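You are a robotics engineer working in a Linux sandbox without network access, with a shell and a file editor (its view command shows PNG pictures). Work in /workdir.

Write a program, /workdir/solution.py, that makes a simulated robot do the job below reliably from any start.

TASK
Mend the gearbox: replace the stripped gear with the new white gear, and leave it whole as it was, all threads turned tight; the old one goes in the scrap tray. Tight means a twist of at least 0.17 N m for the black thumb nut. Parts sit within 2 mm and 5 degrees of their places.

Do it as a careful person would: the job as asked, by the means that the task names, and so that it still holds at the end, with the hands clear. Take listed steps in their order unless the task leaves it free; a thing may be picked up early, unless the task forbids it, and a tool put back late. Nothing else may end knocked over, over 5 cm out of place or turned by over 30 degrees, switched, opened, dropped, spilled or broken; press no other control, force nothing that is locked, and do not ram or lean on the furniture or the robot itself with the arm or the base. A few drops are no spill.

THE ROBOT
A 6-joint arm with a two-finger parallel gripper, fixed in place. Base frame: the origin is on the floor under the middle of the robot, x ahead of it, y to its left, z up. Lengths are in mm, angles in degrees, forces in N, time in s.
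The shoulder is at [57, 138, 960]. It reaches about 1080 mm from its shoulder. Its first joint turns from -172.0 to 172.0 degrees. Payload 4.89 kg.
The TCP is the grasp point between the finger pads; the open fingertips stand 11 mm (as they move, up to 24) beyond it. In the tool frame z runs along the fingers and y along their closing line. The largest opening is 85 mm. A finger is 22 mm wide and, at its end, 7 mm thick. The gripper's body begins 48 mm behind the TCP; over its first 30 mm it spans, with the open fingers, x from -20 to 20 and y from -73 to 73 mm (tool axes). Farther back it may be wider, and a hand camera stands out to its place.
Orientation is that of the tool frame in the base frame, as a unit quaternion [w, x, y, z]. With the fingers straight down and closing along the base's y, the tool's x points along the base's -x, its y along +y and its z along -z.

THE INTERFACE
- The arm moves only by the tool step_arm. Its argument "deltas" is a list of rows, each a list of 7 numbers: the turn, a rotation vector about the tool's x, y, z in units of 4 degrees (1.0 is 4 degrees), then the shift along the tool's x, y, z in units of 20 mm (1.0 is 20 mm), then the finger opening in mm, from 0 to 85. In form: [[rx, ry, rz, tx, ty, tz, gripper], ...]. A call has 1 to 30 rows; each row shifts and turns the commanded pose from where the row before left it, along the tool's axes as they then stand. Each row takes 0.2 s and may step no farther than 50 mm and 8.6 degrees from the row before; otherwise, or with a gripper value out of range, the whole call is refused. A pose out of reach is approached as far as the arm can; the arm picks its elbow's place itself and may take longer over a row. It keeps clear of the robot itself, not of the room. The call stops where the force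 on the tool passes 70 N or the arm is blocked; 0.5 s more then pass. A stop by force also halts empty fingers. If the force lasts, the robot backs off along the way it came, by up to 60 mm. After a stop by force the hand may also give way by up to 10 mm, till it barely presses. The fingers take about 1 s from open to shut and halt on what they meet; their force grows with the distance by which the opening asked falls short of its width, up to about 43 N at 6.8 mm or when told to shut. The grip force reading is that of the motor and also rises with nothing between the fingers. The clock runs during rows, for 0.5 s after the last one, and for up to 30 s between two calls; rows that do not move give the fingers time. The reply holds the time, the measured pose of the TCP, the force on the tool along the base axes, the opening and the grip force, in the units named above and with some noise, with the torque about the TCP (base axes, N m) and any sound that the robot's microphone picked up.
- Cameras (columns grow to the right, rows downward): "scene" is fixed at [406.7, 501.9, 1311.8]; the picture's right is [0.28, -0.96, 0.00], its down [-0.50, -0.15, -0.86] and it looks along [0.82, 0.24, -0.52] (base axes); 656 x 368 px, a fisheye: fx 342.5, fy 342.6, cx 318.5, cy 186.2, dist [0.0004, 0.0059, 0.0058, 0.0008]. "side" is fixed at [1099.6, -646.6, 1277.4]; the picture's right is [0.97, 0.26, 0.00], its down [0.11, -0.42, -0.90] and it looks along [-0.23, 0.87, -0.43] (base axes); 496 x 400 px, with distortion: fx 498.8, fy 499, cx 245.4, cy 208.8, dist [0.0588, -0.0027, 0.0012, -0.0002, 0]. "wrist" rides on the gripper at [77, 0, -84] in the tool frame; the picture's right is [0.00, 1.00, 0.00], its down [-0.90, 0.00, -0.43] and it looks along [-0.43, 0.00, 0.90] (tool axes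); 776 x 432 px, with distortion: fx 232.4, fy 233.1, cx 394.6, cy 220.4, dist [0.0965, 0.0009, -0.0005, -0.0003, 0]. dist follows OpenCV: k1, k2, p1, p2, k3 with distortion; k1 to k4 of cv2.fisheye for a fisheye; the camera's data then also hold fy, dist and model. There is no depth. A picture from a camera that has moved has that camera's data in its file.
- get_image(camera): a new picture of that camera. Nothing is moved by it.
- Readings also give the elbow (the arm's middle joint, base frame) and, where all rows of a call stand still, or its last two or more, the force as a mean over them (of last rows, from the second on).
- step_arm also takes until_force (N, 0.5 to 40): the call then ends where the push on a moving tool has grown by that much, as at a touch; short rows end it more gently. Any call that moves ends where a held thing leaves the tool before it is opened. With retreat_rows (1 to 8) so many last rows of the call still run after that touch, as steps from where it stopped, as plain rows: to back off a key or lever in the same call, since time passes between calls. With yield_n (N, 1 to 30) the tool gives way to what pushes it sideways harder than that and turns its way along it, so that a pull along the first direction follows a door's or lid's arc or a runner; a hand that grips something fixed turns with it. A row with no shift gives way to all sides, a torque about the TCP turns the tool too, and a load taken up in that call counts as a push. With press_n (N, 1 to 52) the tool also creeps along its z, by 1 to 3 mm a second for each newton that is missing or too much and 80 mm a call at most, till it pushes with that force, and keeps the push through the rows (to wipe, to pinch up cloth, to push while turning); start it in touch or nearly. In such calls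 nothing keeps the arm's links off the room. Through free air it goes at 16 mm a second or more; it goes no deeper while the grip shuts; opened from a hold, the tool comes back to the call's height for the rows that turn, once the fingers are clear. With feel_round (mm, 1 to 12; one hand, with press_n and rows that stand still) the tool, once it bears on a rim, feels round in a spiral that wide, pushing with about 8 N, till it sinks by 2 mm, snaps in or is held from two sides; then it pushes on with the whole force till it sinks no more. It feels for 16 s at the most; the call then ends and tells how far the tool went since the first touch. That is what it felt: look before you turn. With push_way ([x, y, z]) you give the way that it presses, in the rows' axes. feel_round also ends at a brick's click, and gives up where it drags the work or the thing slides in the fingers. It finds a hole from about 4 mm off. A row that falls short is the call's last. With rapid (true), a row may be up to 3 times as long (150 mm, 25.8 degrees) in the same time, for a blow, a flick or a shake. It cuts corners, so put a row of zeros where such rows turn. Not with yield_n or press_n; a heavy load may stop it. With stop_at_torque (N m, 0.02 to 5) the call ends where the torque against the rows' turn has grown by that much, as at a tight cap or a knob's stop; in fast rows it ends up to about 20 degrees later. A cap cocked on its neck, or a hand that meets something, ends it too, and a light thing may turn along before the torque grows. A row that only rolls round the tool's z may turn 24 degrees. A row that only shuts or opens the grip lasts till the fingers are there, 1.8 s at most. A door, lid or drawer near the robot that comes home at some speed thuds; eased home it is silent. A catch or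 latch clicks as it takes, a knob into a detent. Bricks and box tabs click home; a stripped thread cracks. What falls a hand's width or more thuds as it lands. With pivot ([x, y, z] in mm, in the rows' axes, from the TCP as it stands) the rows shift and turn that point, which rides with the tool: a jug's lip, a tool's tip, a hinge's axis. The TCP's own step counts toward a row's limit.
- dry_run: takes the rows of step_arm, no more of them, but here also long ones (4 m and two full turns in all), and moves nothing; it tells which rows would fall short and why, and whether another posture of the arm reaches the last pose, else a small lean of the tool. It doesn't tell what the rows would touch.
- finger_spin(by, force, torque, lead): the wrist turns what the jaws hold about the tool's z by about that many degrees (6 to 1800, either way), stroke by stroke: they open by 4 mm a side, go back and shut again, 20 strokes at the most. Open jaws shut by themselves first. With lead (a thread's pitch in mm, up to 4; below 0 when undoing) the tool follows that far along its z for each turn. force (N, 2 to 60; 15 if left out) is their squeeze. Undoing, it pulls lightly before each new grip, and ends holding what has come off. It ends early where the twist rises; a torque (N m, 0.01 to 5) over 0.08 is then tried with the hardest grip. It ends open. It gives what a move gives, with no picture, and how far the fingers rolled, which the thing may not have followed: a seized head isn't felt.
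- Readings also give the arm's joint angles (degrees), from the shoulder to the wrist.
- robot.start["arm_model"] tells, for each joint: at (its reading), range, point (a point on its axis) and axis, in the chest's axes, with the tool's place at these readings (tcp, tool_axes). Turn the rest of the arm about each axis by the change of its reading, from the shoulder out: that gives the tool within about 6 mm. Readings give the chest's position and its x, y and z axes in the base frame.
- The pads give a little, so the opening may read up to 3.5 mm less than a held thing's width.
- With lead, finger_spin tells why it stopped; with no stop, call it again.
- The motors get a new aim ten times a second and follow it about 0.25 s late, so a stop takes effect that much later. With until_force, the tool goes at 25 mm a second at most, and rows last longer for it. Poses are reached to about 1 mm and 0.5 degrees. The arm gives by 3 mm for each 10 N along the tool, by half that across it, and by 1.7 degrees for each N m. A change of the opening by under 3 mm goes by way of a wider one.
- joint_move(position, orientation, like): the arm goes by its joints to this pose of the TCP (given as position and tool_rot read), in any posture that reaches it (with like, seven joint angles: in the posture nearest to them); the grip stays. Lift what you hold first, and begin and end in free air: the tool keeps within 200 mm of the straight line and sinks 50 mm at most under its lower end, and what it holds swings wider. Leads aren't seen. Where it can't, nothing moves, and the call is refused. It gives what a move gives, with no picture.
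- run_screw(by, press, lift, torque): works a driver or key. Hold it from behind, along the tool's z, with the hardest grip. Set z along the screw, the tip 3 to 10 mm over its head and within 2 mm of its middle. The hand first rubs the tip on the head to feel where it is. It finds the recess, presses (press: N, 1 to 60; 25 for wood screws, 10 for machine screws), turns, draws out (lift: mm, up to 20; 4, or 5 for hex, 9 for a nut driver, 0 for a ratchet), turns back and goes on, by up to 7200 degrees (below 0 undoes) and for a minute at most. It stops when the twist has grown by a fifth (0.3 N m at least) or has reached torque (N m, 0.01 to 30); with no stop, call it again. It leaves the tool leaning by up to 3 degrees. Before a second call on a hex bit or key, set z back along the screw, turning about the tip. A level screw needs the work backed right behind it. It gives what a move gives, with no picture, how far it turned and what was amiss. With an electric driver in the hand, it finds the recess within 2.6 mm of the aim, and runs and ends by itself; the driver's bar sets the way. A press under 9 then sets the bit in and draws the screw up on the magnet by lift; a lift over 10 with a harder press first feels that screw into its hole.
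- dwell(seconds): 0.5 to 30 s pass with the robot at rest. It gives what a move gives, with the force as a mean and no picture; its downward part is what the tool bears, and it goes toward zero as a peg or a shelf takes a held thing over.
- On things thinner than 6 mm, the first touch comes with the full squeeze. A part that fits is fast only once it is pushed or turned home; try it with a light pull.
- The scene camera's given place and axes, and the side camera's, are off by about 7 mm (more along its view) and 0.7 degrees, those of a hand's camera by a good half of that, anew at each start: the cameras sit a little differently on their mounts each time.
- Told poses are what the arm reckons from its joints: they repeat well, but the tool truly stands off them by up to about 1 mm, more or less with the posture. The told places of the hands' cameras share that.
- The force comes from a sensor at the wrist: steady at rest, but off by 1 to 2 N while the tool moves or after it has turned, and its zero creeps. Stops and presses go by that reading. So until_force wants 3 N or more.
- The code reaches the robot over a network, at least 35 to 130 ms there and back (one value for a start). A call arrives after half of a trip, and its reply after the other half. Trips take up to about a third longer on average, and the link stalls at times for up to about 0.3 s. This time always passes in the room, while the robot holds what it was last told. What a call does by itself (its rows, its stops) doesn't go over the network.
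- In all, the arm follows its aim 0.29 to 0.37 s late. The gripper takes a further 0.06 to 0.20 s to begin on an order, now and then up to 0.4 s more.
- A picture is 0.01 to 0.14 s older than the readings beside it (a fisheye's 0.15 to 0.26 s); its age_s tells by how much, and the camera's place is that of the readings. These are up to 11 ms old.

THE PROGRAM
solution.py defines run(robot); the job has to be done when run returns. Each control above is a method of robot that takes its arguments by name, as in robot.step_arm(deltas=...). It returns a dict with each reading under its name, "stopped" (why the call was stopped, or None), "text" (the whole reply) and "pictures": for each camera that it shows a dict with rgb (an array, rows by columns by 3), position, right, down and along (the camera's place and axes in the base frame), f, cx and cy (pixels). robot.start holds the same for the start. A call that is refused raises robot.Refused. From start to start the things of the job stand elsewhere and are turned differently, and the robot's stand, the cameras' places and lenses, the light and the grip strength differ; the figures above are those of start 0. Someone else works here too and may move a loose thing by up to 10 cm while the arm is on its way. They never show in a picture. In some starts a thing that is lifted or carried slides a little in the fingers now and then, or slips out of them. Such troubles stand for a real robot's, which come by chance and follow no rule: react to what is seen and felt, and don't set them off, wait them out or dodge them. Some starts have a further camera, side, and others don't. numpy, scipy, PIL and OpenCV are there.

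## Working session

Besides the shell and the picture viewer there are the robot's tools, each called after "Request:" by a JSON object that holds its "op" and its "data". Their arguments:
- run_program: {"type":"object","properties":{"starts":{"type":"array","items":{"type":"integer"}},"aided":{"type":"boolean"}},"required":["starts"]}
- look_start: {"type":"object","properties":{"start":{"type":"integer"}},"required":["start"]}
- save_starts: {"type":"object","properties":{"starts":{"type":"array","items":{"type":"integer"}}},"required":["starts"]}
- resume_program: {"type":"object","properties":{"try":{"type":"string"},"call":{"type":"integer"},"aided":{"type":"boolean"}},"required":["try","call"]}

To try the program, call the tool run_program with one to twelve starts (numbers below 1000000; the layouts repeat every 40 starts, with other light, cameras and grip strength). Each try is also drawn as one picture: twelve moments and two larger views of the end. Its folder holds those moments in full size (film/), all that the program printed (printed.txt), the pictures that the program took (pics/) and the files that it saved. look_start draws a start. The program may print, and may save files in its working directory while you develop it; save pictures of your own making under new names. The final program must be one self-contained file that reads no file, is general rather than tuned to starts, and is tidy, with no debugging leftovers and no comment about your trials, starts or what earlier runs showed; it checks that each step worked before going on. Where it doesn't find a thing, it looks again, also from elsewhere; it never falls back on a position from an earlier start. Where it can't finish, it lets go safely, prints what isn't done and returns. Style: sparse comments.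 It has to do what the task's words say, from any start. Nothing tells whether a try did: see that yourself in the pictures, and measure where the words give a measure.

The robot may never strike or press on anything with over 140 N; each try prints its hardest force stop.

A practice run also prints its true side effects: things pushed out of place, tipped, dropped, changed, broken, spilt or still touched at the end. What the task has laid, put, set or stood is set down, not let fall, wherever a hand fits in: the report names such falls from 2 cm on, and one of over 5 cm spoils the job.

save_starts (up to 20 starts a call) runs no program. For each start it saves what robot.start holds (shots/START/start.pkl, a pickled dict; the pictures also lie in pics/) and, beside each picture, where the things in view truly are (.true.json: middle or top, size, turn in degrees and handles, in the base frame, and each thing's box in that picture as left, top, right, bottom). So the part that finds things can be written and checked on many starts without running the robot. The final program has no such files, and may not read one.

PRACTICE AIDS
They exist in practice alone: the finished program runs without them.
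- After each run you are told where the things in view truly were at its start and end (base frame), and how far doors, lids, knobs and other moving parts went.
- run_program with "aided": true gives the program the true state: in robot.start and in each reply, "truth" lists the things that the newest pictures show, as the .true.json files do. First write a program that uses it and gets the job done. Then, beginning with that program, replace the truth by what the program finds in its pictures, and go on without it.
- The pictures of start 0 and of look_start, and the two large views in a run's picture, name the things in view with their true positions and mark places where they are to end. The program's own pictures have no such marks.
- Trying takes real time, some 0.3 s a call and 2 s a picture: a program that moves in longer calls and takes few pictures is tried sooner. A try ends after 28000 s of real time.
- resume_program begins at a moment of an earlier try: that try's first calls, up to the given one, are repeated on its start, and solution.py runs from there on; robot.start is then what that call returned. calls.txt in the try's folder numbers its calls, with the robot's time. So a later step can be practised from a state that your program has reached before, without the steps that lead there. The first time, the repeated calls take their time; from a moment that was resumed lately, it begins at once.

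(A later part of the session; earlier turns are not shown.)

Request:
{"op": "run_program", "data": {"starts": [60,61,62,63,64,65,66,67,68,69,70,71]}}

```text
start 60: the program ran to its end; ended at 975 s after 554 calls; force stops 0; side effects: none; picture: runs/035_start60/film.png
truly, at the start (base frame, mm): gearbox frame middle [706.0, 461.0, 788.0], turned -28.0 degrees; gearbox cover middle [706.0, 461.0, 824.0], turned -28.0 degrees; white gear middle [622.0, 646.0, 768.0], turned 86.0 degrees; blue gear middle [716.0, 456.0, 805.0], turned -28.0 degrees; green gear middle [746.0, 440.0, 809.0], turned -28.0 degrees; black thumb nut middle [631.0, 501.0, 826.0], turned -28.0 degrees; black thumb nut middle [781.0, 422.0, 826.0], turned -28.0 degrees; stripped gear middle [686.0, 474.0, 801.0], turned -28.0 degrees; tray scrap top [893.0, 354.0, 754.0], turned -55.0 degrees
truly, at the end (base frame, mm): gearbox frame middle [706.0, 462.0, 788.0], turned -27.0 degrees; gearbox cover middle [706.0, 462.0, 824.0], turned -27.0 degrees; white gear middle [685.0, 473.0, 801.0], turned 18.0 degrees; blue gear middle [716.0, 457.0, 805.0], turned -2.0 degrees; green gear middle [747.0, 441.0, 809.0], turned -8.0 degrees; black thumb nut middle [630.0, 501.0, 826.0], turned 172.0 degrees; black thumb nut middle [781.0, 423.0, 826.0], turned -73.0 degrees; stripped gear middle [887.0, 354.0, 768.0], turned 75.0 degrees; tray scrap top [893.0, 354.0, 754.0], turned -55.0 degrees; spares tray middle [573.0, 643.0, 754.0], turned -51.0 degrees; scrap tray middle [893.0, 354.0, 760.0], turned -55.0 degrees; white knight middle [889.0, 661.0, 770.0], turned 59.0 degrees; white rook middle [878.0, 672.0, 770.0], turned -16.0 degrees; white bishop middle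 [900.0, 651.0, 771.0], turned -16.0 degrees; white queen middle [910.0, 640.0, 772.0], turned -33.0 degrees; white king middle [921.0, 628.0, 773.0], turned -45.0 degrees
truly, parts that move: clock start and pause key slides from 0 (shut) to 2 (open) mm: -0 at the start, -0 to -0 on the way, -0 at the end; far chessboard half turns from 180 (shut) to 0 (open) degrees: -0 at the start, -0 to -0 on the way, -0 at the end; carton lid turns from 0 (shut) to 150 (open) degrees: -0 at the start, -0 to -0 on the way, -0 at the end; clock lever turns from -4 (shut) to 4 (open) degrees: 3.5 at the start, 3.5 to 3.5 on the way, 3.5 at the end
304 Askew @bring_over:1208 (cover)
332 Askew @bring_over:1208 (cover)
376 Lost @pick_up:1137 (right thumb nut)
end 554 975.4

start 61: the program ran to its end; ended at 906 s after 534 calls; force stops 0; side effects: none; picture: runs/035_start61/film.png
truly, at the start (base frame, mm): gearbox frame middle [694.0, 602.0, 788.0], turned -61.0 degrees; gearbox cover middle [694.0, 602.0, 824.0], turned -61.0 degrees; white gear middle [503.0, 806.0, 768.0], turned -179.0 degrees; blue gear middle [699.0, 592.0, 805.0], turned -61.0 degrees; green gear middle [716.0, 562.0, 809.0], turned -61.0 degrees; black thumb nut middle [652.0, 676.0, 826.0], turned -61.0 degrees; black thumb nut middle [735.0, 528.0, 826.0], turned -61.0 degrees; stripped gear middle [684.0, 623.0, 801.0], turned -61.0 degrees; tray scrap top [798.0, 400.0, 754.0], turned -73.0 degrees
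truly, at the end (base frame, mm): gearbox frame middle [694.0, 602.0, 788.0], turned -61.0 degrees; gearbox cover middle [694.0, 602.0, 824.0], turned -61.0 degrees; white gear middle [683.0, 623.0, 801.0], turned -135.0 degrees; blue gear middle [699.0, 593.0, 805.0], turned 15.0 degrees; green gear middle [716.0, 563.0, 809.0], turned 132.0 degrees; black thumb nut middle [652.0, 677.0, 826.0], turned 107.0 degrees; black thumb nut middle [735.0, 528.0, 826.0], turned 89.0 degrees; stripped gear middle [796.0, 400.0, 768.0], turned 90.0 degrees; tray scrap top [798.0, 400.0, 754.0], turned -73.0 degrees; white knight middle [818.0, 731.0, 770.0], turned 59.0 degrees; white queen middle [840.0, 710.0, 772.0], turned -33.0 degrees; white bishop middle [829.0, 721.0, 771.0], turned -16.0 degrees; white rook middle [808.0, 742.0, 770.0], turned -16.0 degrees; white king middle [851.0, 699.0, 773.0], turned -45.0 degrees; white bishop middle [862.0, 688.0, 771.0], turned -19.0 degrees; white knight middle [873.0, 677.0, 770.0], turned 49.0 degrees
truly, parts that move: clock lever turns from -4 (shut) to 4 (open) degrees: 3.5 at the start, 3.5 to 3.5 on the way, 3.5 at the end; carton lid turns from 0 (shut) to 150 (open) degrees: -0 at the start, -0 to -0 on the way, -0 at the end; clock plus one minute key slides from 0 (shut) to 2 (open) mm: -0 at the start, -0 to -0 on the way, -0 at the end; clock reset key slides from 0 (shut) to 2 (open) mm: -0 at the start, -0 to -0 on the way, -0 at the end; clock start and pause key slides from 0 (shut) to 2 (open) mm: -0 at the start, -0 to -0 on the way, -0 at the end
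217 Askew @pick_up:1143 (white gear)
end 534 905.5

start 62: the program ran to its end; ended at 836 s after 491 calls; force stops 0; side effects: none; picture: runs/035_start62/film.png
truly, at the start (base frame, mm): gearbox frame middle [726.0, 439.0, 788.0], turned -50.0 degrees; gearbox cover middle [726.0, 439.0, 824.0], turned -50.0 degrees; white gear middle [454.0, 653.0, 768.0], turned 0.0 degrees; blue gear middle [733.0, 430.0, 805.0], turned -50.0 degrees; green gear middle [755.0, 404.0, 809.0], turned -50.0 degrees; black thumb nut middle [672.0, 504.0, 826.0], turned -50.0 degrees; black thumb nut middle [781.0, 374.0, 826.0], turned -50.0 degrees; stripped gear middle [713.0, 458.0, 801.0], turned -50.0 degrees; tray scrap top [844.0, 266.0, 754.0], turned -51.0 degrees; scrap tray middle [844.0, 266.0, 760.0], turned -51.0 degrees
truly, at the end (base frame, mm): gearbox frame middle [727.0, 439.0, 788.0], turned -50.0 degrees; gearbox cover middle [727.0, 439.0, 824.0], turned -50.0 degrees; white gear middle [712.0, 457.0, 801.0], turned 57.0 degrees; blue gear middle [733.0, 430.0, 805.0], turned -38.0 degrees; green gear middle [756.0, 404.0, 809.0], turned -68.0 degrees; black thumb nut middle [672.0, 504.0, 826.0], turned 114.0 degrees; black thumb nut middle [781.0, 374.0, 826.0], turned 75.0 degrees; stripped gear middle [847.0, 266.0, 768.0], turned -121.0 degrees; tray scrap top [844.0, 266.0, 754.0], turned -51.0 degrees; white king middle [886.0, 593.0, 773.0], turned -45.0 degrees; white queen middle [875.0, 604.0, 772.0], turned -33.0 degrees; white bishop middle [897.0, 582.0, 771.0], turned -19.0 degrees; white knight middle [908.0, 571.0, 770.0], turned 49.0 degrees; white bishop middle [864.0, 615.0, 771.0], turned -16.0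 degrees; white rook middle [919.0, 560.0, 770.0], turned -53.0 degrees; white knight middle [853.0, 625.0, 770.0], turned 59.0 degrees
truly, parts that move: carton lid turns from 0 (shut) to 150 (open) degrees: -0 at the start, -0 to -0 on the way, -0 at the end; far chessboard half turns from 180 (shut) to 0 (open) degrees: -0 at the start, -0 to -0 on the way, -0 at the end; clock lever turns from -4 (shut) to 4 (open) degrees: 3.5 at the start, 3.5 to 3.5 on the way, 3.5 at the end; clock start and pause key slides from 0 (shut) to 2 (open) mm: -0 at the start, -0 to -0 on the way, -0 at the end
end 491 836.0

start 63: the program ran to its end; ended at 635 s after 353 calls; force stops 0; side effects: none; picture: runs/035_start63/film.png
truly, at the start (base frame, mm): gearbox frame middle [788.0, 392.0, 788.0], turned -69.0 degrees; gearbox cover middle [788.0, 392.0, 824.0], turned -69.0 degrees; white gear middle [727.0, 602.0, 768.0], turned 0.0 degrees; blue gear middle [792.0, 382.0, 805.0], turned -69.0 degrees; green gear middle [804.0, 350.0, 809.0], turned -69.0 degrees; black thumb nut middle [757.0, 472.0, 826.0], turned -69.0 degrees; black thumb nut middle [819.0, 313.0, 826.0], turned -69.0 degrees; stripped gear middle [781.0, 415.0, 801.0], turned -69.0 degrees; tray scrap top [946.0, 282.0, 754.0], turned -44.0 degrees
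truly, at the end (base frame, mm): gearbox frame middle [789.0, 392.0, 788.0], turned -69.0 degrees; gearbox cover middle [789.0, 392.0, 824.0], turned -69.0 degrees; white gear middle [780.0, 414.0, 801.0], turned -69.0 degrees; green gear middle [805.0, 350.0, 809.0], turned -52.0 degrees; black thumb nut middle [661.0, 556.0, 760.0], turned -67.0 degrees; black thumb nut middle [619.0, 607.0, 760.0], turned -127.0 degrees
truly, parts that move: carton lid turns from 0 (shut) to 150 (open) degrees: -0 at the start, -0 to -0 on the way, -0 at the end; far chessboard half turns from 180 (shut) to 0 (open) degrees: -0 at the start, -0 to -0 on the way, -0 at the end; clock lever turns from -4 (shut) to 4 (open) degrees: 3.5 at the start, 3.5 to 3.5 on the way, 3.5 at the end
260 Lost @pick_up:1137 (green gear)
352 Stuck the right thumb nut is nowhere in sight@search:873 (right thumb nut)
Stopped: the right thumb nut is nowhere in sight. Not done: fit the right thumb nut; fit the left thumb nut; check the finished work
end 353 635.0

start 64: the program ran to its end; ended at 858 s after 510 calls; force stops 0; side effects: none; picture: runs/035_start64/film.png
truly, at the start (base frame, mm): gearbox frame middle [705.0, 548.0, 788.0], turned -72.0 degrees; gearbox cover middle [705.0, 548.0, 824.0], turned -72.0 degrees; white gear middle [490.0, 702.0, 768.0], turned 134.0 degrees; blue gear middle [708.0, 538.0, 805.0], turned -72.0 degrees; green gear middle [719.0, 505.0, 809.0], turned -72.0 degrees; black thumb nut middle [678.0, 629.0, 826.0], turned -72.0 degrees; black thumb nut middle [731.0, 468.0, 826.0], turned -72.0 degrees; stripped gear middle [699.0, 571.0, 801.0], turned -72.0 degrees; tray scrap top [798.0, 352.0, 754.0], turned -35.0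 degrees
truly, at the end (base frame, mm): gearbox frame middle [704.0, 548.0, 788.0], turned -72.0 degrees; gearbox cover middle [704.0, 548.0, 824.0], turned -72.0 degrees; white gear middle [696.0, 571.0, 801.0], turned 109.0 degrees; blue gear middle [707.0, 538.0, 805.0], turned 107.0 degrees; green gear middle [718.0, 505.0, 809.0], turned -71.0 degrees; black thumb nut middle [677.0, 629.0, 826.0], turned 47.0 degrees; black thumb nut middle [730.0, 468.0, 826.0], turned 79.0 degrees; stripped gear middle [797.0, 354.0, 768.0], turned 60.0 degrees; tray scrap top [798.0, 352.0, 754.0], turned -35.0 degrees; white queen middle [840.0, 639.0, 772.0], turned -33.0 degrees; white knight middle [818.0, 660.0, 770.0], turned 59.0 degrees; white bishop middle [829.0, 650.0, 771.0], turned -16.0 degrees; white rook middle [808.0, 671.0, 770.0], turned -16.0 degrees; white king middle [851.0, 628.0, 773.0], turned -45.0 degrees; white bishop middle [862.0, 617.0, 771.0], turned -19.0 degrees; white knight middle [873.0, 606.0, 770.0], turned 49.0 degrees
truly, parts that move: carton lid turns from 0 (shut) to 150 (open) degrees: -0 at the start, -0 to -0 on the way, -0 at the end; clock start and pause key slides from 0 (shut) to 2 (open) mm: -0 at the start, -0 to -0 on the way, -0 at the end; clock lever turns from -4 (shut) to 4 (open) degrees: 3.5 at the start, 3.5 to 3.5 on the way, 3.5 at the end; far chessboard half turns from 180 (shut) to 0 (open) degrees: -0 at the start, -0 to -0 on the way, -0 at the end
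425 Askew @bring_over:1208 (left thumb nut)
end 510 858.2

start 65: the program ran to its end; ended at 833 s after 478 calls; force stops 0; side effects: none; picture: runs/035_start65/film.png
truly, at the start (base frame, mm): gearbox frame middle [661.0, 483.0, 788.0], turned -75.0 degrees; gearbox cover middle [661.0, 483.0, 824.0], turned -75.0 degrees; white gear middle [509.0, 606.0, 768.0], turned -6.0 degrees; blue gear middle [663.0, 472.0, 805.0], turned -75.0 degrees; green gear middle [672.0, 439.0, 809.0], turned -75.0 degrees; black thumb nut middle [639.0, 565.0, 826.0], turned -75.0 degrees; black thumb nut middle [683.0, 401.0, 826.0], turned -75.0 degrees; stripped gear middle [657.0, 506.0, 801.0], turned -75.0 degrees; tray scrap top [770.0, 322.0, 754.0], turned -38.0 degrees
truly, at the end (base frame, mm): gearbox frame middle [661.0, 483.0, 788.0], turned -75.0 degrees; gearbox cover middle [661.0, 483.0, 824.0], turned -75.0 degrees; white gear middle [655.0, 506.0, 801.0], turned -75.0 degrees; blue gear middle [663.0, 473.0, 805.0], turned -75.0 degrees; green gear middle [673.0, 439.0, 809.0], turned -105.0 degrees; black thumb nut middle [639.0, 566.0, 826.0], turned 66.0 degrees; black thumb nut middle [683.0, 401.0, 826.0], turned 81.0 degrees; stripped gear middle [768.0, 322.0, 768.0], turned 75.0 degrees; tray scrap top [770.0, 322.0, 754.0], turned -38.0 degrees; white queen middle [804.0, 604.0, 772.0], turned -33.0 degrees; white king middle [815.0, 593.0, 773.0], turned -45.0 degrees; white bishop middle [794.0, 615.0, 771.0], turned -16.0 degrees; white knight middle [782.0, 625.0, 770.0], turned 59.0 degrees; white bishop middle [827.0, 582.0, 771.0], turned -19.0 degrees; white knight middle [838.0, 571.0, 770.0], turned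 49.0 degrees; white rook middle [772.0, 636.0, 770.0], turned -16.0 degrees
truly, parts that move: carton lid turns from 0 (shut) to 150 (open) degrees: -0 at the start, -0 to -0 on the way, -0 at the end; clock start and pause key slides from 0 (shut) to 2 (open) mm: -0 at the start, -0 to -0 on the way, -0 at the end; clock lever turns from -4 (shut) to 4 (open) degrees: 3.5 at the start, 3.5 to 3.5 on the way, 3.5 at the end
end 478 832.8

start 66: the program ran to its end; ended at 830 s after 454 calls; force stops 0; side effects: none; picture: runs/035_start66/film.png
truly, at the start (base frame, mm): gearbox frame middle [666.0, 491.0, 788.0], turned -43.0 degrees; gearbox cover middle [666.0, 491.0, 824.0], turned -43.0 degrees; white gear middle [722.0, 599.0, 764.0], turned -133.0 degrees; blue gear middle [674.0, 483.0, 805.0], turned -43.0 degrees; green gear middle [699.0, 460.0, 809.0], turned -43.0 degrees; black thumb nut middle [604.0, 549.0, 826.0], turned -43.0 degrees; black thumb nut middle [728.0, 433.0, 826.0], turned -43.0 degrees; stripped gear middle [650.0, 508.0, 801.0], turned -43.0 degrees; tray scrap top [799.0, 278.0, 754.0], turned -55.0 degrees; scrap tray middle [799.0, 278.0, 760.0], turned -55.0 degrees
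truly, at the end (base frame, mm): gearbox frame middle [666.0, 490.0, 788.0], turned -43.0 degrees; gearbox cover middle [665.0, 491.0, 824.0], turned -43.0 degrees; white gear middle [649.0, 506.0, 801.0], turned -150.0 degrees; blue gear middle [674.0, 483.0, 805.0], turned -45.0 degrees; green gear middle [699.0, 459.0, 809.0], turned -58.0 degrees; black thumb nut middle [502.0, 674.0, 760.0], turned -81.0 degrees; black thumb nut middle [728.0, 432.0, 826.0], turned 151.0 degrees; stripped gear middle [801.0, 276.0, 768.0], turned -75.0 degrees; tray scrap top [799.0, 278.0, 754.0], turned -55.0 degrees; spares tray middle [486.0, 708.0, 754.0], turned -33.0 degrees; white rook middle [808.0, 671.0, 770.0], turned -16.0 degrees; white knight middle [818.0, 660.0, 770.0], turned 59.0 degrees; white pawn middle [818.0, 683.0, 768.0], turned -52.0 degrees; white bishop middle [829.0, 650.0, 771.0], turned -16.0 degrees; white pawn middle [830.0, 672.0, 768.0], turned -46.0 degrees; white queen middle [840.0, 639.0, 772.0], turned -33.0 degrees
truly, parts that move: carton lid turns from 0 (shut) to 150 (open) degrees: -0 at the start, -0 to -0 on the way, -0 at the end; clock start and pause key slides from 0 (shut) to 2 (open) mm: -0 at the start, -0 to -0 on the way, -0 at the end; clock lever turns from -4 (shut) to 4 (open) degrees: 3.5 at the start, 3.5 to 3.5 on the way, 3.5 at the end; clock plus one minute key slides from 0 (shut) to 2 (open) mm: -0 at the start, -0 to -0 on the way, -0 at the end; clock reset key slides from 0 (shut) to 2 (open) mm: -0 at the start, -0 to -0 on the way, -0 at the end
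138 Lost @set_down:1157 (right thumb nut)
453 Stuck the left thumb nut is nowhere in sight@search:873 (left thumb nut)
Stopped: the left thumb nut is nowhere in sight. Not done: fit the left thumb nut; check the finished work
end 454 829.6

start 67: the program ran to its end; ended at 881 s after 492 calls; force stops 0; side effects: none; picture: runs/035_start67/film.png
truly, at the start (base frame, mm): gearbox frame middle [569.0, 412.0, 788.0], turned -17.0 degrees; gearbox cover middle [569.0, 412.0, 824.0], turned -17.0 degrees; white gear middle [412.0, 548.0, 768.0], turned -134.0 degrees; blue gear middle [580.0, 408.0, 805.0], turned -17.0 degrees; green gear middle [613.0, 398.0, 809.0], turned -17.0 degrees; black thumb nut middle [488.0, 437.0, 826.0], turned -17.0 degrees; black thumb nut middle [650.0, 386.0, 826.0], turned -17.0 degrees; stripped gear middle [548.0, 421.0, 801.0], turned -17.0 degrees; tray scrap top [727.0, 282.0, 754.0], turned -72.0 degrees; spares tray middle [417.0, 590.0, 754.0], turned -52.0 degrees
truly, at the end (base frame, mm): gearbox frame middle [569.0, 412.0, 788.0], turned -17.0 degrees; gearbox cover middle [569.0, 412.0, 824.0], turned -17.0 degrees; white gear middle [547.0, 419.0, 801.0], turned -122.0 degrees; blue gear middle [580.0, 409.0, 805.0], turned -18.0 degrees; green gear middle [613.0, 399.0, 809.0], turned 73.0 degrees; black thumb nut middle [488.0, 437.0, 826.0], turned 128.0 degrees; black thumb nut middle [651.0, 387.0, 826.0], turned 142.0 degrees; stripped gear middle [727.0, 280.0, 768.0], turned 135.0 degrees; tray scrap top [727.0, 282.0, 754.0], turned -72.0 degrees; white rook middle [737.0, 601.0, 770.0], turned -16.0 degrees; white knight middle [747.0, 589.0, 770.0], turned 59.0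 degrees; white bishop middle [759.0, 579.0, 771.0], turned -16.0 degrees; white queen middle [769.0, 569.0, 772.0], turned -33.0 degrees; spares tray middle [417.0, 590.0, 754.0], turned -52.0 degrees; white king middle [780.0, 557.0, 773.0], turned -45.0 degrees; scrap tray middle [727.0, 282.0, 760.0], turned -72.0 degrees
truly, parts that move: carton lid turns from 0 (shut) to 150 (open) degrees: -0 at the start, -0 to -0 on the way, -0 at the end; clock start and pause key slides from 0 (shut) to 2 (open) mm: -0 at the start, -0 to -0 on the way, -0 at the end; clock lever turns from -4 (shut) to 4 (open) degrees: 3.5 at the start, 3.5 to 3.5 on the way, 3.5 at the end
136 Lost @set_down:1157 (right thumb nut)
284 Lost @pick_up:1137 (green gear)
end 492 881.2

start 68: the program ran to its end; ended at 839 s after 493 calls; force stops 0; side effects: none; picture: runs/035_start68/film.png
truly, at the start (base frame, mm): gearbox frame middle [600.0, 428.0, 788.0], turned -48.0 degrees; gearbox cover middle [600.0, 428.0, 824.0], turned -48.0 degrees; white gear middle [513.0, 696.0, 768.0], turned 178.0 degrees; blue gear middle [607.0, 420.0, 805.0], turned -48.0 degrees; green gear middle [630.0, 394.0, 809.0], turned -48.0 degrees; black thumb nut middle [544.0, 492.0, 826.0], turned -48.0 degrees; black thumb nut middle [656.0, 364.0, 826.0], turned -48.0 degrees; stripped gear middle [586.0, 447.0, 801.0], turned -48.0 degrees; tray scrap top [751.0, 300.0, 754.0], turned -44.0 degrees
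truly, at the end (base frame, mm): gearbox frame middle [600.0, 427.0, 788.0], turned -49.0 degrees; gearbox cover middle [601.0, 427.0, 824.0], turned -49.0 degrees; white gear middle [585.0, 445.0, 801.0], turned 132.0 degrees; blue gear middle [608.0, 419.0, 805.0], turned -49.0 degrees; green gear middle [631.0, 393.0, 809.0], turned -65.0 degrees; black thumb nut middle [544.0, 491.0, 826.0], turned 85.0 degrees; black thumb nut middle [657.0, 364.0, 826.0], turned -170.0 degrees; stripped gear middle [749.0, 299.0, 768.0], turned 125.0 degrees; tray scrap top [751.0, 300.0, 754.0], turned -44.0 degrees; scrap tray middle [751.0, 300.0, 760.0], turned -44.0 degrees; white knight middle [783.0, 625.0, 770.0], turned 59.0 degrees; white queen middle [804.0, 604.0, 772.0], turned -33.0 degrees; white bishop middle [794.0, 615.0, 771.0], turned -16.0 degrees; white rook middle [772.0, 636.0, 770.0], turned -16.0 degrees; white king middle [816.0, 593.0, 773.0], turned -45.0 degrees; white bishop middle [827.0, 582.0, 771.0], turned -19.0 degrees
truly, parts that move: carton lid turns from 0 (shut) to 150 (open) degrees: -0 at the start, -0 to -0 on the way, -0 at the end; clock start and pause key slides from 0 (shut) to 2 (open) mm: -0 at the start, -0 to -0 on the way, -0 at the end; clock lever turns from -4 (shut) to 4 (open) degrees: 3.5 at the start, 3.5 to 3.5 on the way, 3.5 at the end; clock plus one minute key slides from 0 (shut) to 2 (open) mm: -0 at the start, -0 to -0 on the way, -0 at the end; far chessboard half turns from 180 (shut) to 0 (open) degrees: -0 at the start, -0 to -0 on the way, -0 at the end
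end 493 839.3

start 69: the program ran to its end; ended at 969 s after 576 calls; force stops 0; side effects: none; picture: runs/035_start69/film.png
truly, at the start (base frame, mm): gearbox frame middle [787.0, 497.0, 788.0], turned -47.0 degrees; gearbox cover middle [787.0, 497.0, 824.0], turned -47.0 degrees; white gear middle [633.0, 392.0, 764.0], turned -87.0 degrees; blue gear middle [794.0, 489.0, 805.0], turned -47.0 degrees; green gear middle [818.0, 464.0, 809.0], turned -47.0 degrees; black thumb nut middle [729.0, 560.0, 826.0], turned -47.0 degrees; black thumb nut middle [844.0, 435.0, 826.0], turned -47.0 degrees; stripped gear middle [772.0, 516.0, 801.0], turned -47.0 degrees; tray scrap top [786.0, 233.0, 754.0], turned -27.0 degrees; scrap tray middle [786.0, 233.0, 760.0], turned -27.0 degrees
truly, at the end (base frame, mm): gearbox frame middle [786.0, 498.0, 788.0], turned -48.0 degrees; gearbox cover middle [786.0, 499.0, 824.0], turned -48.0 degrees; white gear middle [771.0, 516.0, 801.0], turned -47.0 degrees; blue gear middle [794.0, 490.0, 805.0], turned 145.0 degrees; green gear middle [817.0, 465.0, 809.0], turned -98.0 degrees; black thumb nut middle [729.0, 561.0, 826.0], turned 131.0 degrees; black thumb nut middle [844.0, 435.0, 826.0], turned 50.0 degrees; stripped gear middle [785.0, 233.0, 768.0], turned 120.0 degrees; tray scrap top [786.0, 233.0, 754.0], turned -27.0 degrees; white rook middle [843.0, 565.0, 770.0], turned -16.0 degrees; white knight middle [853.0, 554.0, 770.0], turned 59.0 degrees; white bishop middle [865.0, 544.0, 771.0], turned -16.0 degrees; white queen middle [875.0, 533.0, 772.0], turned -33.0 degrees; white pawn middle [853.0, 577.0, 768.0], turned -52.0 degrees; white pawn middle [865.0, 566.0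, 768.0], turned -46.0 degrees; white king middle [886.0, 522.0, 773.0], turned -45.0 degrees
truly, parts that move: carton lid turns from 0 (shut) to 150 (open) degrees: -0 at the start, -0 to -0 on the way, -0 at the end
177 Lost @set_down:1157 (blue gear)
318 Lost @pick_up:1137 (cover)
338 Lost @pick_up:1141 (cover)
359 Lost @pick_up:1141 (cover)
end 576 969.3

start 70: the program ran to its end; ended at 841 s after 472 calls; force stops 0; side effects: none; picture: runs/035_start70/film.png
truly, at the start (base frame, mm): gearbox frame middle [680.0, 388.0, 788.0], turned -70.0 degrees; gearbox cover middle [680.0, 388.0, 824.0], turned -70.0 degrees; white gear middle [518.0, 597.0, 768.0], turned -177.0 degrees; blue gear middle [684.0, 378.0, 805.0], turned -70.0 degrees; green gear middle [696.0, 345.0, 809.0], turned -70.0 degrees; black thumb nut middle [650.0, 468.0, 826.0], turned -70.0 degrees; black thumb nut middle [709.0, 308.0, 826.0], turned -70.0 degrees; stripped gear middle [674.0, 411.0, 801.0], turned -70.0 degrees; tray scrap top [868.0, 233.0, 754.0], turned -12.0 degrees; spares tray middle [566.0, 584.0, 754.0], turned -51.0 degrees
truly, at the end (base frame, mm): gearbox frame middle [680.0, 389.0, 788.0], turned -70.0 degrees; gearbox cover middle [680.0, 389.0, 824.0], turned -70.0 degrees; white gear middle [672.0, 411.0, 801.0], turned 110.0 degrees; blue gear middle [684.0, 378.0, 805.0], turned -70.0 degrees; green gear middle [696.0, 346.0, 809.0], turned -54.0 degrees; black thumb nut middle [650.0, 468.0, 826.0], turned 95.0 degrees; black thumb nut middle [709.0, 309.0, 826.0], turned 55.0 degrees; stripped gear middle [865.0, 233.0, 768.0], turned 75.0 degrees; tray scrap top [868.0, 233.0, 754.0], turned -12.0 degrees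; white knight middle [853.0, 554.0, 770.0], turned 59.0 degrees; white queen middle [875.0, 533.0, 772.0], turned -33.0 degrees; white rook middle [843.0, 565.0, 770.0], turned -16.0 degrees; white bishop middle [865.0, 544.0, 771.0], turned -16.0 degrees; white king middle [886.0, 522.0, 773.0], turned -45.0 degrees; white bishop middle [897.0, 511.0, 771.0], turned -19.0 degrees; white knight middle [908.0, 500.0, 770.0], turned 49.0 degrees
truly, parts that move: carton lid turns from 0 (shut) to 150 (open) degrees: -0 at the start, -0 to -0 on the way, -0 at the end; clock lever turns from -4 (shut) to 4 (open) degrees: 3.5 at the start, 3.5 to 3.5 on the way, 3.5 at the end
end 472 841.4

start 71: the program ran to its end; ended at 822 s after 477 calls; force stops 0; side effects: none; picture: runs/035_start71/film.png
truly, at the start (base frame, mm): gearbox frame middle [571.0, 486.0, 788.0], turned -48.0 degrees; gearbox cover middle [571.0, 486.0, 824.0], turned -48.0 degrees; white gear middle [410.0, 655.0, 768.0], turned -167.0 degrees; blue gear middle [579.0, 478.0, 805.0], turned -48.0 degrees; green gear middle [602.0, 452.0, 809.0], turned -48.0 degrees; black thumb nut middle [514.0, 549.0, 826.0], turned -48.0 degrees; black thumb nut middle [628.0, 423.0, 826.0], turned -48.0 degrees; stripped gear middle [557.0, 504.0, 801.0], turned -48.0 degrees; tray scrap top [727.0, 331.0, 754.0], turned -33.0 degrees; scrap tray middle [727.0, 331.0, 760.0], turned -33.0 degrees
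truly, at the end (base frame, mm): gearbox frame middle [572.0, 486.0, 788.0], turned -48.0 degrees; gearbox cover middle [572.0, 486.0, 824.0], turned -48.0 degrees; white gear middle [556.0, 504.0, 801.0], turned 132.0 degrees; blue gear middle [579.0, 478.0, 805.0], turned -48.0 degrees; green gear middle [602.0, 452.0, 809.0], turned -93.0 degrees; black thumb nut middle [515.0, 549.0, 826.0], turned 141.0 degrees; black thumb nut middle [629.0, 423.0, 826.0], turned -36.0 degrees; stripped gear middle [728.0, 334.0, 768.0], turned 0.0 degrees; tray scrap top [727.0, 331.0, 754.0], turned -33.0 degrees; white knight middle [747.0, 660.0, 770.0], turned 59.0 degrees; white rook middle [737.0, 671.0, 770.0], turned -16.0 degrees; white bishop middle [759.0, 650.0, 771.0], turned -16.0 degrees; white queen middle [769.0, 639.0, 772.0], turned -33.0 degrees; white king middle [780.0, 628.0, 773.0], turned -45.0 degrees; white bishop middle [791.0, 617.0, 771.0], turned -19.0 degrees; white knight middle [802.0, 606.0, 770.0], turned 49.0 degrees
truly, parts that move: carton lid turns from 0 (shut) to 150 (open) degrees: -0 at the start, -0 to -0 on the way, -0 at the end; clock start and pause key slides from 0 (shut) to 2 (open) mm: -0 at the start, -0 to -0 on the way, -0 at the end; clock lever turns from -4 (shut) to 4 (open) degrees: 3.5 at the start, 3.5 to 3.5 on the way, 3.5 at the end
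end 477 821.5
```

```bash
cd /workdir && wc -l src/*.py && cat src/p1_vision.py
```

```text
  104 src/ba.py
   31 src/ba2.py
   29 src/cam0.py
   40 src/chaos.py
   25 src/dev.py
   76 src/hook.py
   45 src/lib0.py
   58 src/lib1.py
  449 src/p1_vision.py
  150 src/p2_arm.py
  767 src/p3_job.py
 1774 total
"""Mend the gearbox: swap its stripped gear for the new white one.

Lengths are in mm and angles in degrees. A pose is (x, y, z of the foot, yaw); that of a
tilted thing goes on with its roll and pitch.
"""
from contextlib import suppress
from functools import partial

import cv2
import numpy as np
from scipy.spatial.transform import Rotation

DESK = 750.0
TRAY_FLOOR = 4.0
ARM_AXIS = np.array([60.0, 0.0])
UPRIGHT_REACH = 902.0
TRAVEL = DESK + 136
SURVEY_HEIGHT = DESK + 297
NEAR_SURVEY = ((58, 760), (46, 810), (35, 690), (22, 790))  # bearing, distance
WIDE_SURVEY = ((10, 700), (28, 600), (34, 820), (52, 600), (66, 800), (75, 680))
HEADINGS = np.arange(0.0, 360.0, 15.0)
CAMERA_OFFSET = 77.0
ROLL_LIMIT = 168.0
THREAD_PITCH = 0.8
TIGHT = 0.17
WIDE_REACHES = (9, 6, 4, 2.5, 1.5, 1.5)

RED, GREEN, BLUE = np.eye(3)
LIGHT = np.full(3, 0.5)
ANY = np.zeros(3)
UP = np.array([0.0, 0.0, 1.0])


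# Geometry

def wrap(angle, period=360.0):
    return (angle + period / 2) % period - period / 2


def direction(angle):
    a = np.radians(angle)
    return np.stack([np.cos(a), np.sin(a), 0 * a], -1)


def turn(angle):
    return np.array([direction(angle), direction(angle + 90.0), UP]).T


def at(point, z):
    return np.array([point[0], point[1], z], float)


def axes_of(pose):
    return turn(pose[3]) @ small_turn([*pose[4:], 0.0]) if len(pose) > 4 else turn(pose[3])


def to_world(pose, points):
    return np.asarray(points, float) @ axes_of(pose).T + pose[:3]


def to_body(pose, points):
    return (np.asarray(points, float) - pose[:3]) @ axes_of(pose)


def apart(a, b):
    return np.linalg.norm(np.asarray(a)[..., :2] - np.asarray(b)[..., :2], axis=-1)


def bearing(point, origin=ARM_AXIS):
    return np.degrees(np.arctan2(point[1] - origin[1], point[0] - origin[0]))


def lattice(centre, radius, cell):
    steps = np.arange(-round(radius / cell), round(radius / cell) + 1) * float(cell)
    x, y = np.meshgrid(steps, steps)
    return np.stack([x, y, 0 * x], -1) + np.asarray(centre, float)[:3]


def small_turn(degrees):
    return cv2.Rodrigues(np.radians(degrees))[0]


# Shapes. An edge is a row of: place, outward normal, colour change outward, wall height.

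def edges(points, normals, change, wall):
    return np.c_[points, normals, np.tile([*change, wall], (len(points), 1))]


def line(start, end, count, change, wall=0.0):
    along = np.subtract(end, start)
    normal = np.cross(along, UP) / np.linalg.norm(along)
    points = start + np.outer(np.arange(1, count + 1) / (count + 1), along)
    return edges(points, np.tile(normal, (count, 1)), change, wall)


def rectangle(us, vs, z, counts, change, wall=0.0):
    corners = [(us[0], vs[0], z), (us[1], vs[0], z), (us[1], vs[1], z), (us[0], vs[1], z)]
    return np.vstack([line(corners[k], corners[(k + 1) % 4], counts[k % 2], change, wall)
                      for k in range(4)])


def circle(u, z, radius, count, change, wall=0.0):
    normals = direction(np.arange(count) * 360.0 / count)
    return edges(normals * radius + [u, 0, z], normals, change, wall)


def flanks():
    middles = 7.5 + 15.0 * np.arange(24)
    return np.vstack([edges(23.8 * direction(middles + side * 3.3) + 6 * UP,
                            direction(middles + side * 75.0), ANY, np.inf) for side in (-1, 1)])


class Shape:
    """A few edges to search by, many edges to measure by, and boxes that may hide them."""

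    def __init__(self, rough, fine, solids=(), yaws=(0.0,)):
        self.rough, self.fine = np.vstack(rough), np.vstack(fine)
        self.solids, self.yaws = list(solids), yaws

    def plus(self, other, offset):
        shift = np.r_[offset, np.zeros(7)]
        solids = self.solids + [np.add(box, offset) for box in other.solids]
        return Shape([self.rough, other.rough + shift], [self.fine, other.fine + shift],
                     solids, self.yaws)

    def hides(self, points, eye, beyond):
        way = points - eye + 1e-9
        hidden = np.zeros(len(points), bool)
        for low, high in self.solids:
            a, b = (low - eye) / way, (high - eye) / way
            enter, leave = np.minimum(a, b).max(1), np.maximum(a, b).min(1)
            hidden |= (enter < leave) & ((enter < 1) | beyond)
        return hidden

    def seen_from(self, eye):
        rows = self.fine.copy()
        points, normals, walls = rows[:, :3], rows[:, 3:6], rows[:, 9]
        facing = ((eye - points) * normals).sum(1) / (eye[2] - points[:, 2])
        hidden = self.hides(points - normals, eye, False)
        hidden |= np.isinf(walls) & (facing > 0.03)
        points[:, 2] -= np.where(np.isfinite(walls) & (facing > 0), walls, 0)
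        hidden |= self.hides(points + 1.5 * normals, eye, False)
        hidden |= self.hides(points + 0.5 * normals, eye, walls > 0)
        return rows[~hidden]


SHAFTS = (-23.15, 11.3, 45.75)
STUDS = (-85.0, 85.0)
ALL_ROUND = np.arange(0.0, 360.0, 3.0)

FRAME = Shape(
    [rectangle((-108, 108), (-40, 40), 0, (8, 4), RED),
     rectangle((-100, 100), (-33, 33), 35, (8, 4), RED),
     rectangle((-81, -35), (-31, -23), 35, (5, 1), -LIGHT)],
    [rectangle((-108, 108), (-40, 40), 4, (10, 8), RED, 4),
     rectangle((-99.8, 99.8), (-32.85, 32.85), 35.2, (30, 14), RED, np.inf),
     rectangle((-81.3, -34.9), (-30.8, -23.35), 35.6, (16, 6), -LIGHT)],
    [[(-108, -40, 0.5), (108, 40, 3.5)], [(-100, -33, 4), (100, 33, 35)],
     [(-91, -6, 35), (-79, 6, 67)], [(79, -6, 35), (91, 6, 67)]],
    ALL_ROUND)
GEARED_FRAME = Shape([FRAME.rough], [FRAME.fine],
                     FRAME.solids + [[(u - 18, -24, z), (u + 18, 24, z + 6)]
                                     for u, z in zip(SHAFTS, (37, 45, 53))], ALL_ROUND)
COVER_MARKS = Shape(
    [rectangle((-70, -56), (-11, 11), 3, (2, 4), GREEN - RED)],
    [rectangle((-70, -56), (-11, 11), 3.3, (6, 10), GREEN - RED)]
    + [circle(u, 3, 2.85, 16, LIGHT) for u in SHAFTS],
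    [[(-96, -13, 0.3), (96, 13, 2.7)], [(-47, 11, 3), (47, 13, 14)],
     [(-47, -13, 3), (47, -11, 14)]])
COVER = Shape(
    [COVER_MARKS.rough, rectangle((-96, 96), (-13, 13), 3, (10, 3), RED - BLUE)],
    [rectangle((-70, -56), (-11, 11), 3.3, (6, 10), GREEN - RED),
     rectangle((-96, 96), (-13, 13), 3, (30, 6), ANY, np.inf)]
    + [circle(u, 3, 2.75, 12, ANY) for u in SHAFTS + STUDS],
    COVER_MARKS.solids, np.arange(0.0, 360.0, 2.0))
FALLEN_COVER = Shape(
    [COVER_MARKS.rough] * 2 + [rectangle((-96, 96), (-13, 13), 3, (10, 3), -BLUE)],
    [COVER.fine], COVER.solids, COVER.yaws)
NUT_BORE = Shape([circle(0, 12, 12.5, 12, RED)], [circle(0, 12.6, 2.55, 16, 2 * LIGHT)],
                 [[(-11, -7, 4), (11, 7, 12)], [(-7, -11, 4), (7, 11, 12)]])
NUT = Shape([NUT_BORE.rough], [NUT_BORE.fine, circle(0, 12.6, 11.6, 32, RED, np.inf)])
TRAY = Shape([rectangle((-55, 55), (-55, 55), 15, (6, 6), 2 * GREEN - BLUE)],
             [rectangle((-55, 55), (-55, 55), 19, (12, 12), 2 * GREEN - BLUE, np.inf)],
             yaws=np.arange(0.0, 90.0, 5.0))
COVERED_FRAME = GEARED_FRAME.plus(COVER_MARKS, (0, 0, 67))
GEARBOX = COVERED_FRAME.plus(NUT_BORE, (STUDS[0], 0, 70)).plus(NUT_BORE, (STUDS[1], 0, 70))


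def gear_shape(height, change):
    return Shape([circle(0, 6, 23, 24, change)], [flanks(), circle(0, height, 2.7, 24, ANY)])


# Pictures

def camera_axes(picture):
    return np.array([picture["right"], picture["down"], picture["along"]], float).T


class View:
    """A picture of the wrist camera.

    `rig` is the camera's told place and axes on the hand; `mount` corrects its turn,
    its place and the hand's tilt.
    """

    def __init__(self, picture, hand, opening, rig, mount):
        self.rgb = cv2.GaussianBlur(np.asarray(picture["rgb"], np.float32), (0, 0), 0.6)
        self.focal = np.array([picture["f"], picture.get("fy", picture["f"])])
        self.middle = np.array([picture["cx"], picture["cy"]]) - 0.4
        self.dist = np.array(picture.get("dist", np.zeros(5)), float)
        self.told_axes = camera_axes(picture)
        self.hand, self.hand_axes = hand, self.told_axes @ rig[1].T
        self.told_eye = hand + self.hand_axes @ rig[0]
        self.set_mount(mount)
        self.open = np.zeros(self.rgb.shape[:2], np.uint8)
        self.open[4:-35, 4:-4] = 1
        tip = 24 - 13 * (opening / 85) ** 2.5
        outline = [(x * wide, opening / 2 + out, z) for x in (-1, 1) for wide, out, z in
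                   ((12.5, -1, tip), (12.5, 9, tip), (14, -1, -50), (14, 18, tip - 30))]
        knuckle = [(x * 18, y, z) for x in (-1, 1) for y, z in
                   ((opening / 2, -50), (opening / 2 + 12, tip - 36), (75, -45), (75, -65))]
        for side in (-1, 1):
            for corners in (outline, knuckle):
                self.mask(hand + np.multiply(corners, [1, side, 1]) @ self.hand_axes.T)

    def set_mount(self, mount):
        tilt = small_turn([mount[6], mount[7], 0.0])
        self.eye = self.hand + tilt @ (self.told_eye + self.told_axes @ mount[3:6] - self.hand)
        self.axes = tilt @ self.told_axes @ small_turn(mount[:3])

    def mask(self, corners):
        pixels = np.clip(self.project(corners), -3000, 3000).round().astype(np.int32)
        cv2.fillConvexPoly(self.open, cv2.convexHull(pixels), 0)

    def project(self, points):
        q = (points - self.eye) @ self.axes
        depth = np.maximum(q[..., 2], 1.0)
        x, y = np.clip(q[..., 0] / depth, -5, 5), np.clip(q[..., 1] / depth, -5, 5)
        k1, k2, p1, p2, k3 = self.dist
        r2 = x * x + y * y
        gain = 1 + r2 * (k1 + r2 * (k2 + r2 * k3))
        bent = [x * gain + 2 * p1 * x * y + p2 * (r2 + 2 * x * x),
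                y * gain + p1 * (r2 + 2 * y * y) + 2 * p2 * x * y]
        return np.stack(bent, -1) * self.focal + self.middle

    def sample(self, image, pixels, how=cv2.INTER_CUBIC):
        grid = np.float32(pixels).reshape(-1, pixels.shape[-2], 2)
        values = cv2.remap(image, grid, None, how, borderMode=cv2.BORDER_REPLICATE)
        return values.reshape(pixels.shape[:-1] + image.shape[2:])

    def colours(self, points):
        return self.sample(self.rgb, self.project(points))

    def shows(self, points):
        return self.sample(self.open, self.project(points), cv2.INTER_NEAREST) > 0


def scan(view, shape, centre, radius, count=4, cell=3.0, yaws=None):
    """Search round `centre` for the shape's rough edges; give the best (score, pose) pairs."""
    rough = shape.rough
    margin = int(apart(rough, (0, 0)).max() / cell) + 3
    size = 2 * round(radius / cell) + 1
    planes, layers = {}, {}
    for z in set(rough[:, 2]):
        points = lattice(centre[:3] + z * UP, (size // 2 + margin) * cell, cell)
        planes[z] = np.where(view.shows(points)[..., None], view.colours(points), np.nan)
    for key in {(row[2], *row[6:9]) for row in rough}:
        layers[key] = np.float32(planes[key[0]] @ key[1:] / 40)
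    best = np.full((size, size), -1.0, np.float32)
    best_yaw = np.zeros((size, size), np.float32)
    for yaw in shape.yaws if yaws is None else yaws:
        total = np.zeros((size, size), np.float32)
        middles = rough[:, :3] @ turn(yaw).T / cell + margin
        normals = rough[:, 3:6] @ turn(yaw).T * 1.3
        for row, (x0, y0, _), (x1, y1, _) in zip(rough, np.rint(middles - normals).astype(int),
                                                 np.rint(middles + normals).astype(int)):
            layer = layers[(row[2], *row[6:9])]
            rise = layer[y1:y1 + size, x1:x1 + size] - layer[y0:y0 + size, x0:x0 + size]
            total += np.fmin(np.fmax(rise, -0.1), 1.0)
        best_yaw[total > best] = yaw
        best = np.maximum(best, total)
    best += 0.15 * (cv2.blur(best, (3, 3)) - best)
    found = []
    for _ in range(count):
        i, j = np.unravel_index(best.argmax(), best.shape)
        offset = np.array([j - size // 2, i - size // 2, 0]) * cell
        found.append((best[i, j] / len(rough), np.r_[centre[:3] + offset, best_yaw[i, j]]))
        cv2.circle(best, (int(j), int(i)), 4, -1.0, -1)
    return found


class Match:
    """Where a view shows a shape's edges, sought within `reach` pixels of a given pose."""

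    def __init__(self, view, shape, pose, reach):
        self.view = view
        rows = shape.seen_from(to_body(pose, view.eye))
        world = to_world(pose, rows[:, :3])
        outward = rows[:, 3:6] @ turn(pose[3]).T
        pixels = view.project(world)
        along = view.project(world + 0.1 * np.cross(UP, outward)) - pixels
        normals = np.c_[-along[:, 1], along[:, 0]]
        normals /= np.linalg.norm(normals, axis=1, keepdims=True) + 1e-12
        steps = np.arange(-reach - 1, reach + 1.01, 0.25)
        strips = view.sample(view.rgb, pixels[:, None] + steps[:, None] * normals[:, None])
        rise = strips[:, 6:] - strips[:, :-6]
        change = rows[:, None, 6:9]
        strength = np.where(change.any(2), (rise * change).sum(2), np.linalg.norm(rise, axis=2))
        steps = steps[4:-4]
        before, here, after = strength[:, :-2], strength[:, 1:-1], strength[:, 2:]
        peaks = here * ((here >= before) & (here >= after))
        pick = np.arange(len(rows)), (peaks / (1 + (steps / reach) ** 2)).argmax(1)
        bend = np.minimum((before - 2 * here + after)[pick], -1e-6)
        offsets = steps[pick[1]] + 0.125 * (before - after)[pick] / bend
        shown = view.shows(world)
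        hit = shown & (peaks[pick] > 6)
        self.shown = int(shown.sum())
        self.close = int((hit & (abs(offsets) < 0.9)).sum())
        self.points, self.normals = rows[hit, :3], normals[hit]
        self.targets = (pixels + offsets[:, None] * normals)[hit]

    def errors(self, pose):
        pixels = self.view.project(to_world(pose, self.points))
        return ((pixels - self.targets) * self.normals).sum(1)


def solve(errors, start, prior, spread, scale):
    """Robust least squares, with each unknown held near `prior` according to its `spread`."""
    values = np.array(start, float)
    hold = (0.3 / np.maximum(spread, 1e-4)) ** 2
    for _ in range(4):
        now = errors(values)
        slopes = np.array([errors(values + 1e-3 * step) - now
                           for step in np.eye(len(values))]).T / 1e-3
        weighted = slopes.T / (1 + (now / scale) ** 2)
        values -= np.linalg.solve(weighted @ slopes + np.diag(hold),
                                  weighted @ now + hold * (values - prior))
    return values


def agreement(views, shape, pose):
    """The share of the edges in sight that are where they should be, in the worst view."""
    matches = [Match(view, shape, pose, 2.0) for view in views]
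    return min(m.close / max(m.shown, min(30, len(shape.fine) / 2)) for m in matches)


def fit(views, shape, pose, spread=(9, 9, 0, 9), reaches=(6, 4, 2.5, 1.5, 1.5)):
    """Refine a pose; give it with its agreement."""
    prior = pose = np.array(pose, float)
    for reach in reaches:
        matches = [Match(view, shape, pose, reach) for view in views]
        pose = solve(lambda p: np.concatenate([m.errors(p) for m in matches]),
                     pose, prior, spread, reach / 3)
    return pose, agreement(views, shape, pose)


def fit_loosely(view, shape, pose, radius):
    """Fit from several heights, as the camera may sit well off its told place."""
    seeds = [scan(view, shape, pose[:3] + z * UP, radius, 1, 2.0, pose[3] + np.arange(-2, 3))[0][1]
             for z in (0, 6, -6, 12, -12)]
    return max((fit([view], shape, seed, (9, 9, 9, 9), WIDE_REACHES) for seed in seeds),
               key=lambda item: item[1])


def fit_mount(views, shape, pose):
    """Find the camera's mount and the shape's pose together, from views at several headings."""
    def errors(values):
        for match in matches:
            match.view.set_mount(values[4:])
        return np.concatenate([match.errors(values[:4]) for match in matches])

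    prior = values = np.r_[pose, np.zeros(8)]
    spread = [20, 20, 0, 20, 0.3, 0.3, 0.3, 4, 4, 4, 0.1, 0.1]
    matches = [Match(view, shape, fit_loosely(view, shape, pose, 30)[0], 3) for view in views]
    for scale, reach in ((6, 3), (1, 2), (0.6, 1.5), (0.4, 1.5), (0.4, 1.5)):
        values = solve(errors, values, prior, spread, scale)
        errors(values)
        matches = [Match(view, shape, values[:4], reach) for view in views]
    return values[4:], values[:4], agreement(views, shape, values[:4])


def ripple(view, centres, radius, teeth):
    """How the colour goes up and down `teeth` times round each centre, and how evenly."""
    angles = np.arange(teeth * 6) * 60.0 / teeth
    points = centres[:, None] + radius * direction(angles)
    colours = view.colours(points)
    shown = view.shows(points)
    shown &= np.roll(shown, 3, 1) & np.roll(shown, -3, 1)
    swing = colours - (np.roll(colours, 3, 1) + np.roll(colours, -3, 1)) / 2
    swing *= (shown / (np.linalg.norm(swing, axis=2) + 12))[..., None]
    wave = np.einsum("nac,a->nc", swing, np.exp(1j * np.radians(angles * teeth)))
    return wave * 2 / np.maximum(shown.sum(1), teeth * 2)[:, None]


def find_teeth(view, pose, radius=6.0):
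    """Centre a gear on its ring of teeth and turn it to face a gap; give the ring's clearness."""
    centre = pose[:3] + 6 * UP
    for span, cell in ((radius, 1.0), (min(radius, 0.8), 0.2)):
        centres = lattice(centre, span, cell).reshape(-1, 3)
        waves = ripple(view, centres, 23.6, 24)
        best = np.linalg.norm(waves, axis=1).argmax()
        centre, wave = centres[best], waves[best]
    rays = direction(np.arange(0.0, 360.0, 2.5))
    shown = view.shows(centre + 19.5 * rays) & view.shows(centre + 23 * rays)
    tooth = (view.colours(centre + 19.5 * rays) - view.colours(centre + 23 * rays))[shown].sum(0)
    gap = np.degrees(np.angle(wave @ tooth)) / 24 + 7.5
    return np.r_[centre - 6 * UP, pose[3] + wrap(gap - pose[3], 15)], np.linalg.norm(wave)


def pinion_yaw(view, pose):
    """The yaw at which a gap of the wheel lines up with a tooth of the pinion on it."""
    wave = sum(ripple(view, pose[None, :3] + 15 * UP, radius, 10).sum() for radius in (9, 10.3))
    yaws = pose[3] + 15.0 * np.arange(12)
    return yaws[abs(wrap(yaws - np.degrees(np.angle(wave)) / 10, 36)).argmin()]


def find_bore(view, pose, height, heading):
    """Centre a round part on its bore, which is sought along `heading`."""
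    shifts = [(x, y, height) for x in np.arange(-6, 6.1, 0.3) for y in (-0.5, 0, 0.5)]
    centres = to_world(np.r_[pose[:3], heading], shifts)[:, None]
    rays = direction(HEADINGS)
    rise = (view.colours(centres + 3.6 * rays) - view.colours(centres + 1.7 * rays)).sum(2)
    middle = centres[(rise / (abs(rise) + 15)).sum(1).argmax(), 0]
    bore = [circle(0, height, 2.65, 24, 2 * LIGHT)]
    return fit([view], Shape(bore, bore), np.r_[middle[:2], pose[2:]], (0.5, 0.5, 0, 0), (2, 1.5))


def hsv(rgb):
    """Hue from -60 to 300, saturation and brightness."""
    rgb = np.float32(np.clip(rgb, 0, 255)) / 255
    values = cv2.cvtColor(rgb.reshape(1, -1, 3), cv2.COLOR_RGB2HSV).reshape(rgb.shape)
    return (values[..., 0] + 60) % 360 - 60, values[..., 1], values[..., 2]


def colour_name(view, centre, radius):
    points = centre + radius * direction(np.arange(0.0, 360.0, 10.0))
    shown = view.shows(points)
    if not shown.any():
        return None
    hue, saturation, brightness = hsv(np.median(view.colours(points)[shown], axis=0))
    if saturation > 0.2 and 100 < hue < 180:
        return "green"
    if saturation > 0.42 and 200 < hue < 250 and brightness > 0.3:
        return "blue"
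    if saturation > 0.14 and 30 < hue < 80:
        return "tan"
    if saturation > 0.25 and hue <= 30:
        return "red" if hue < 10 else "orange"
    return "grey"
```

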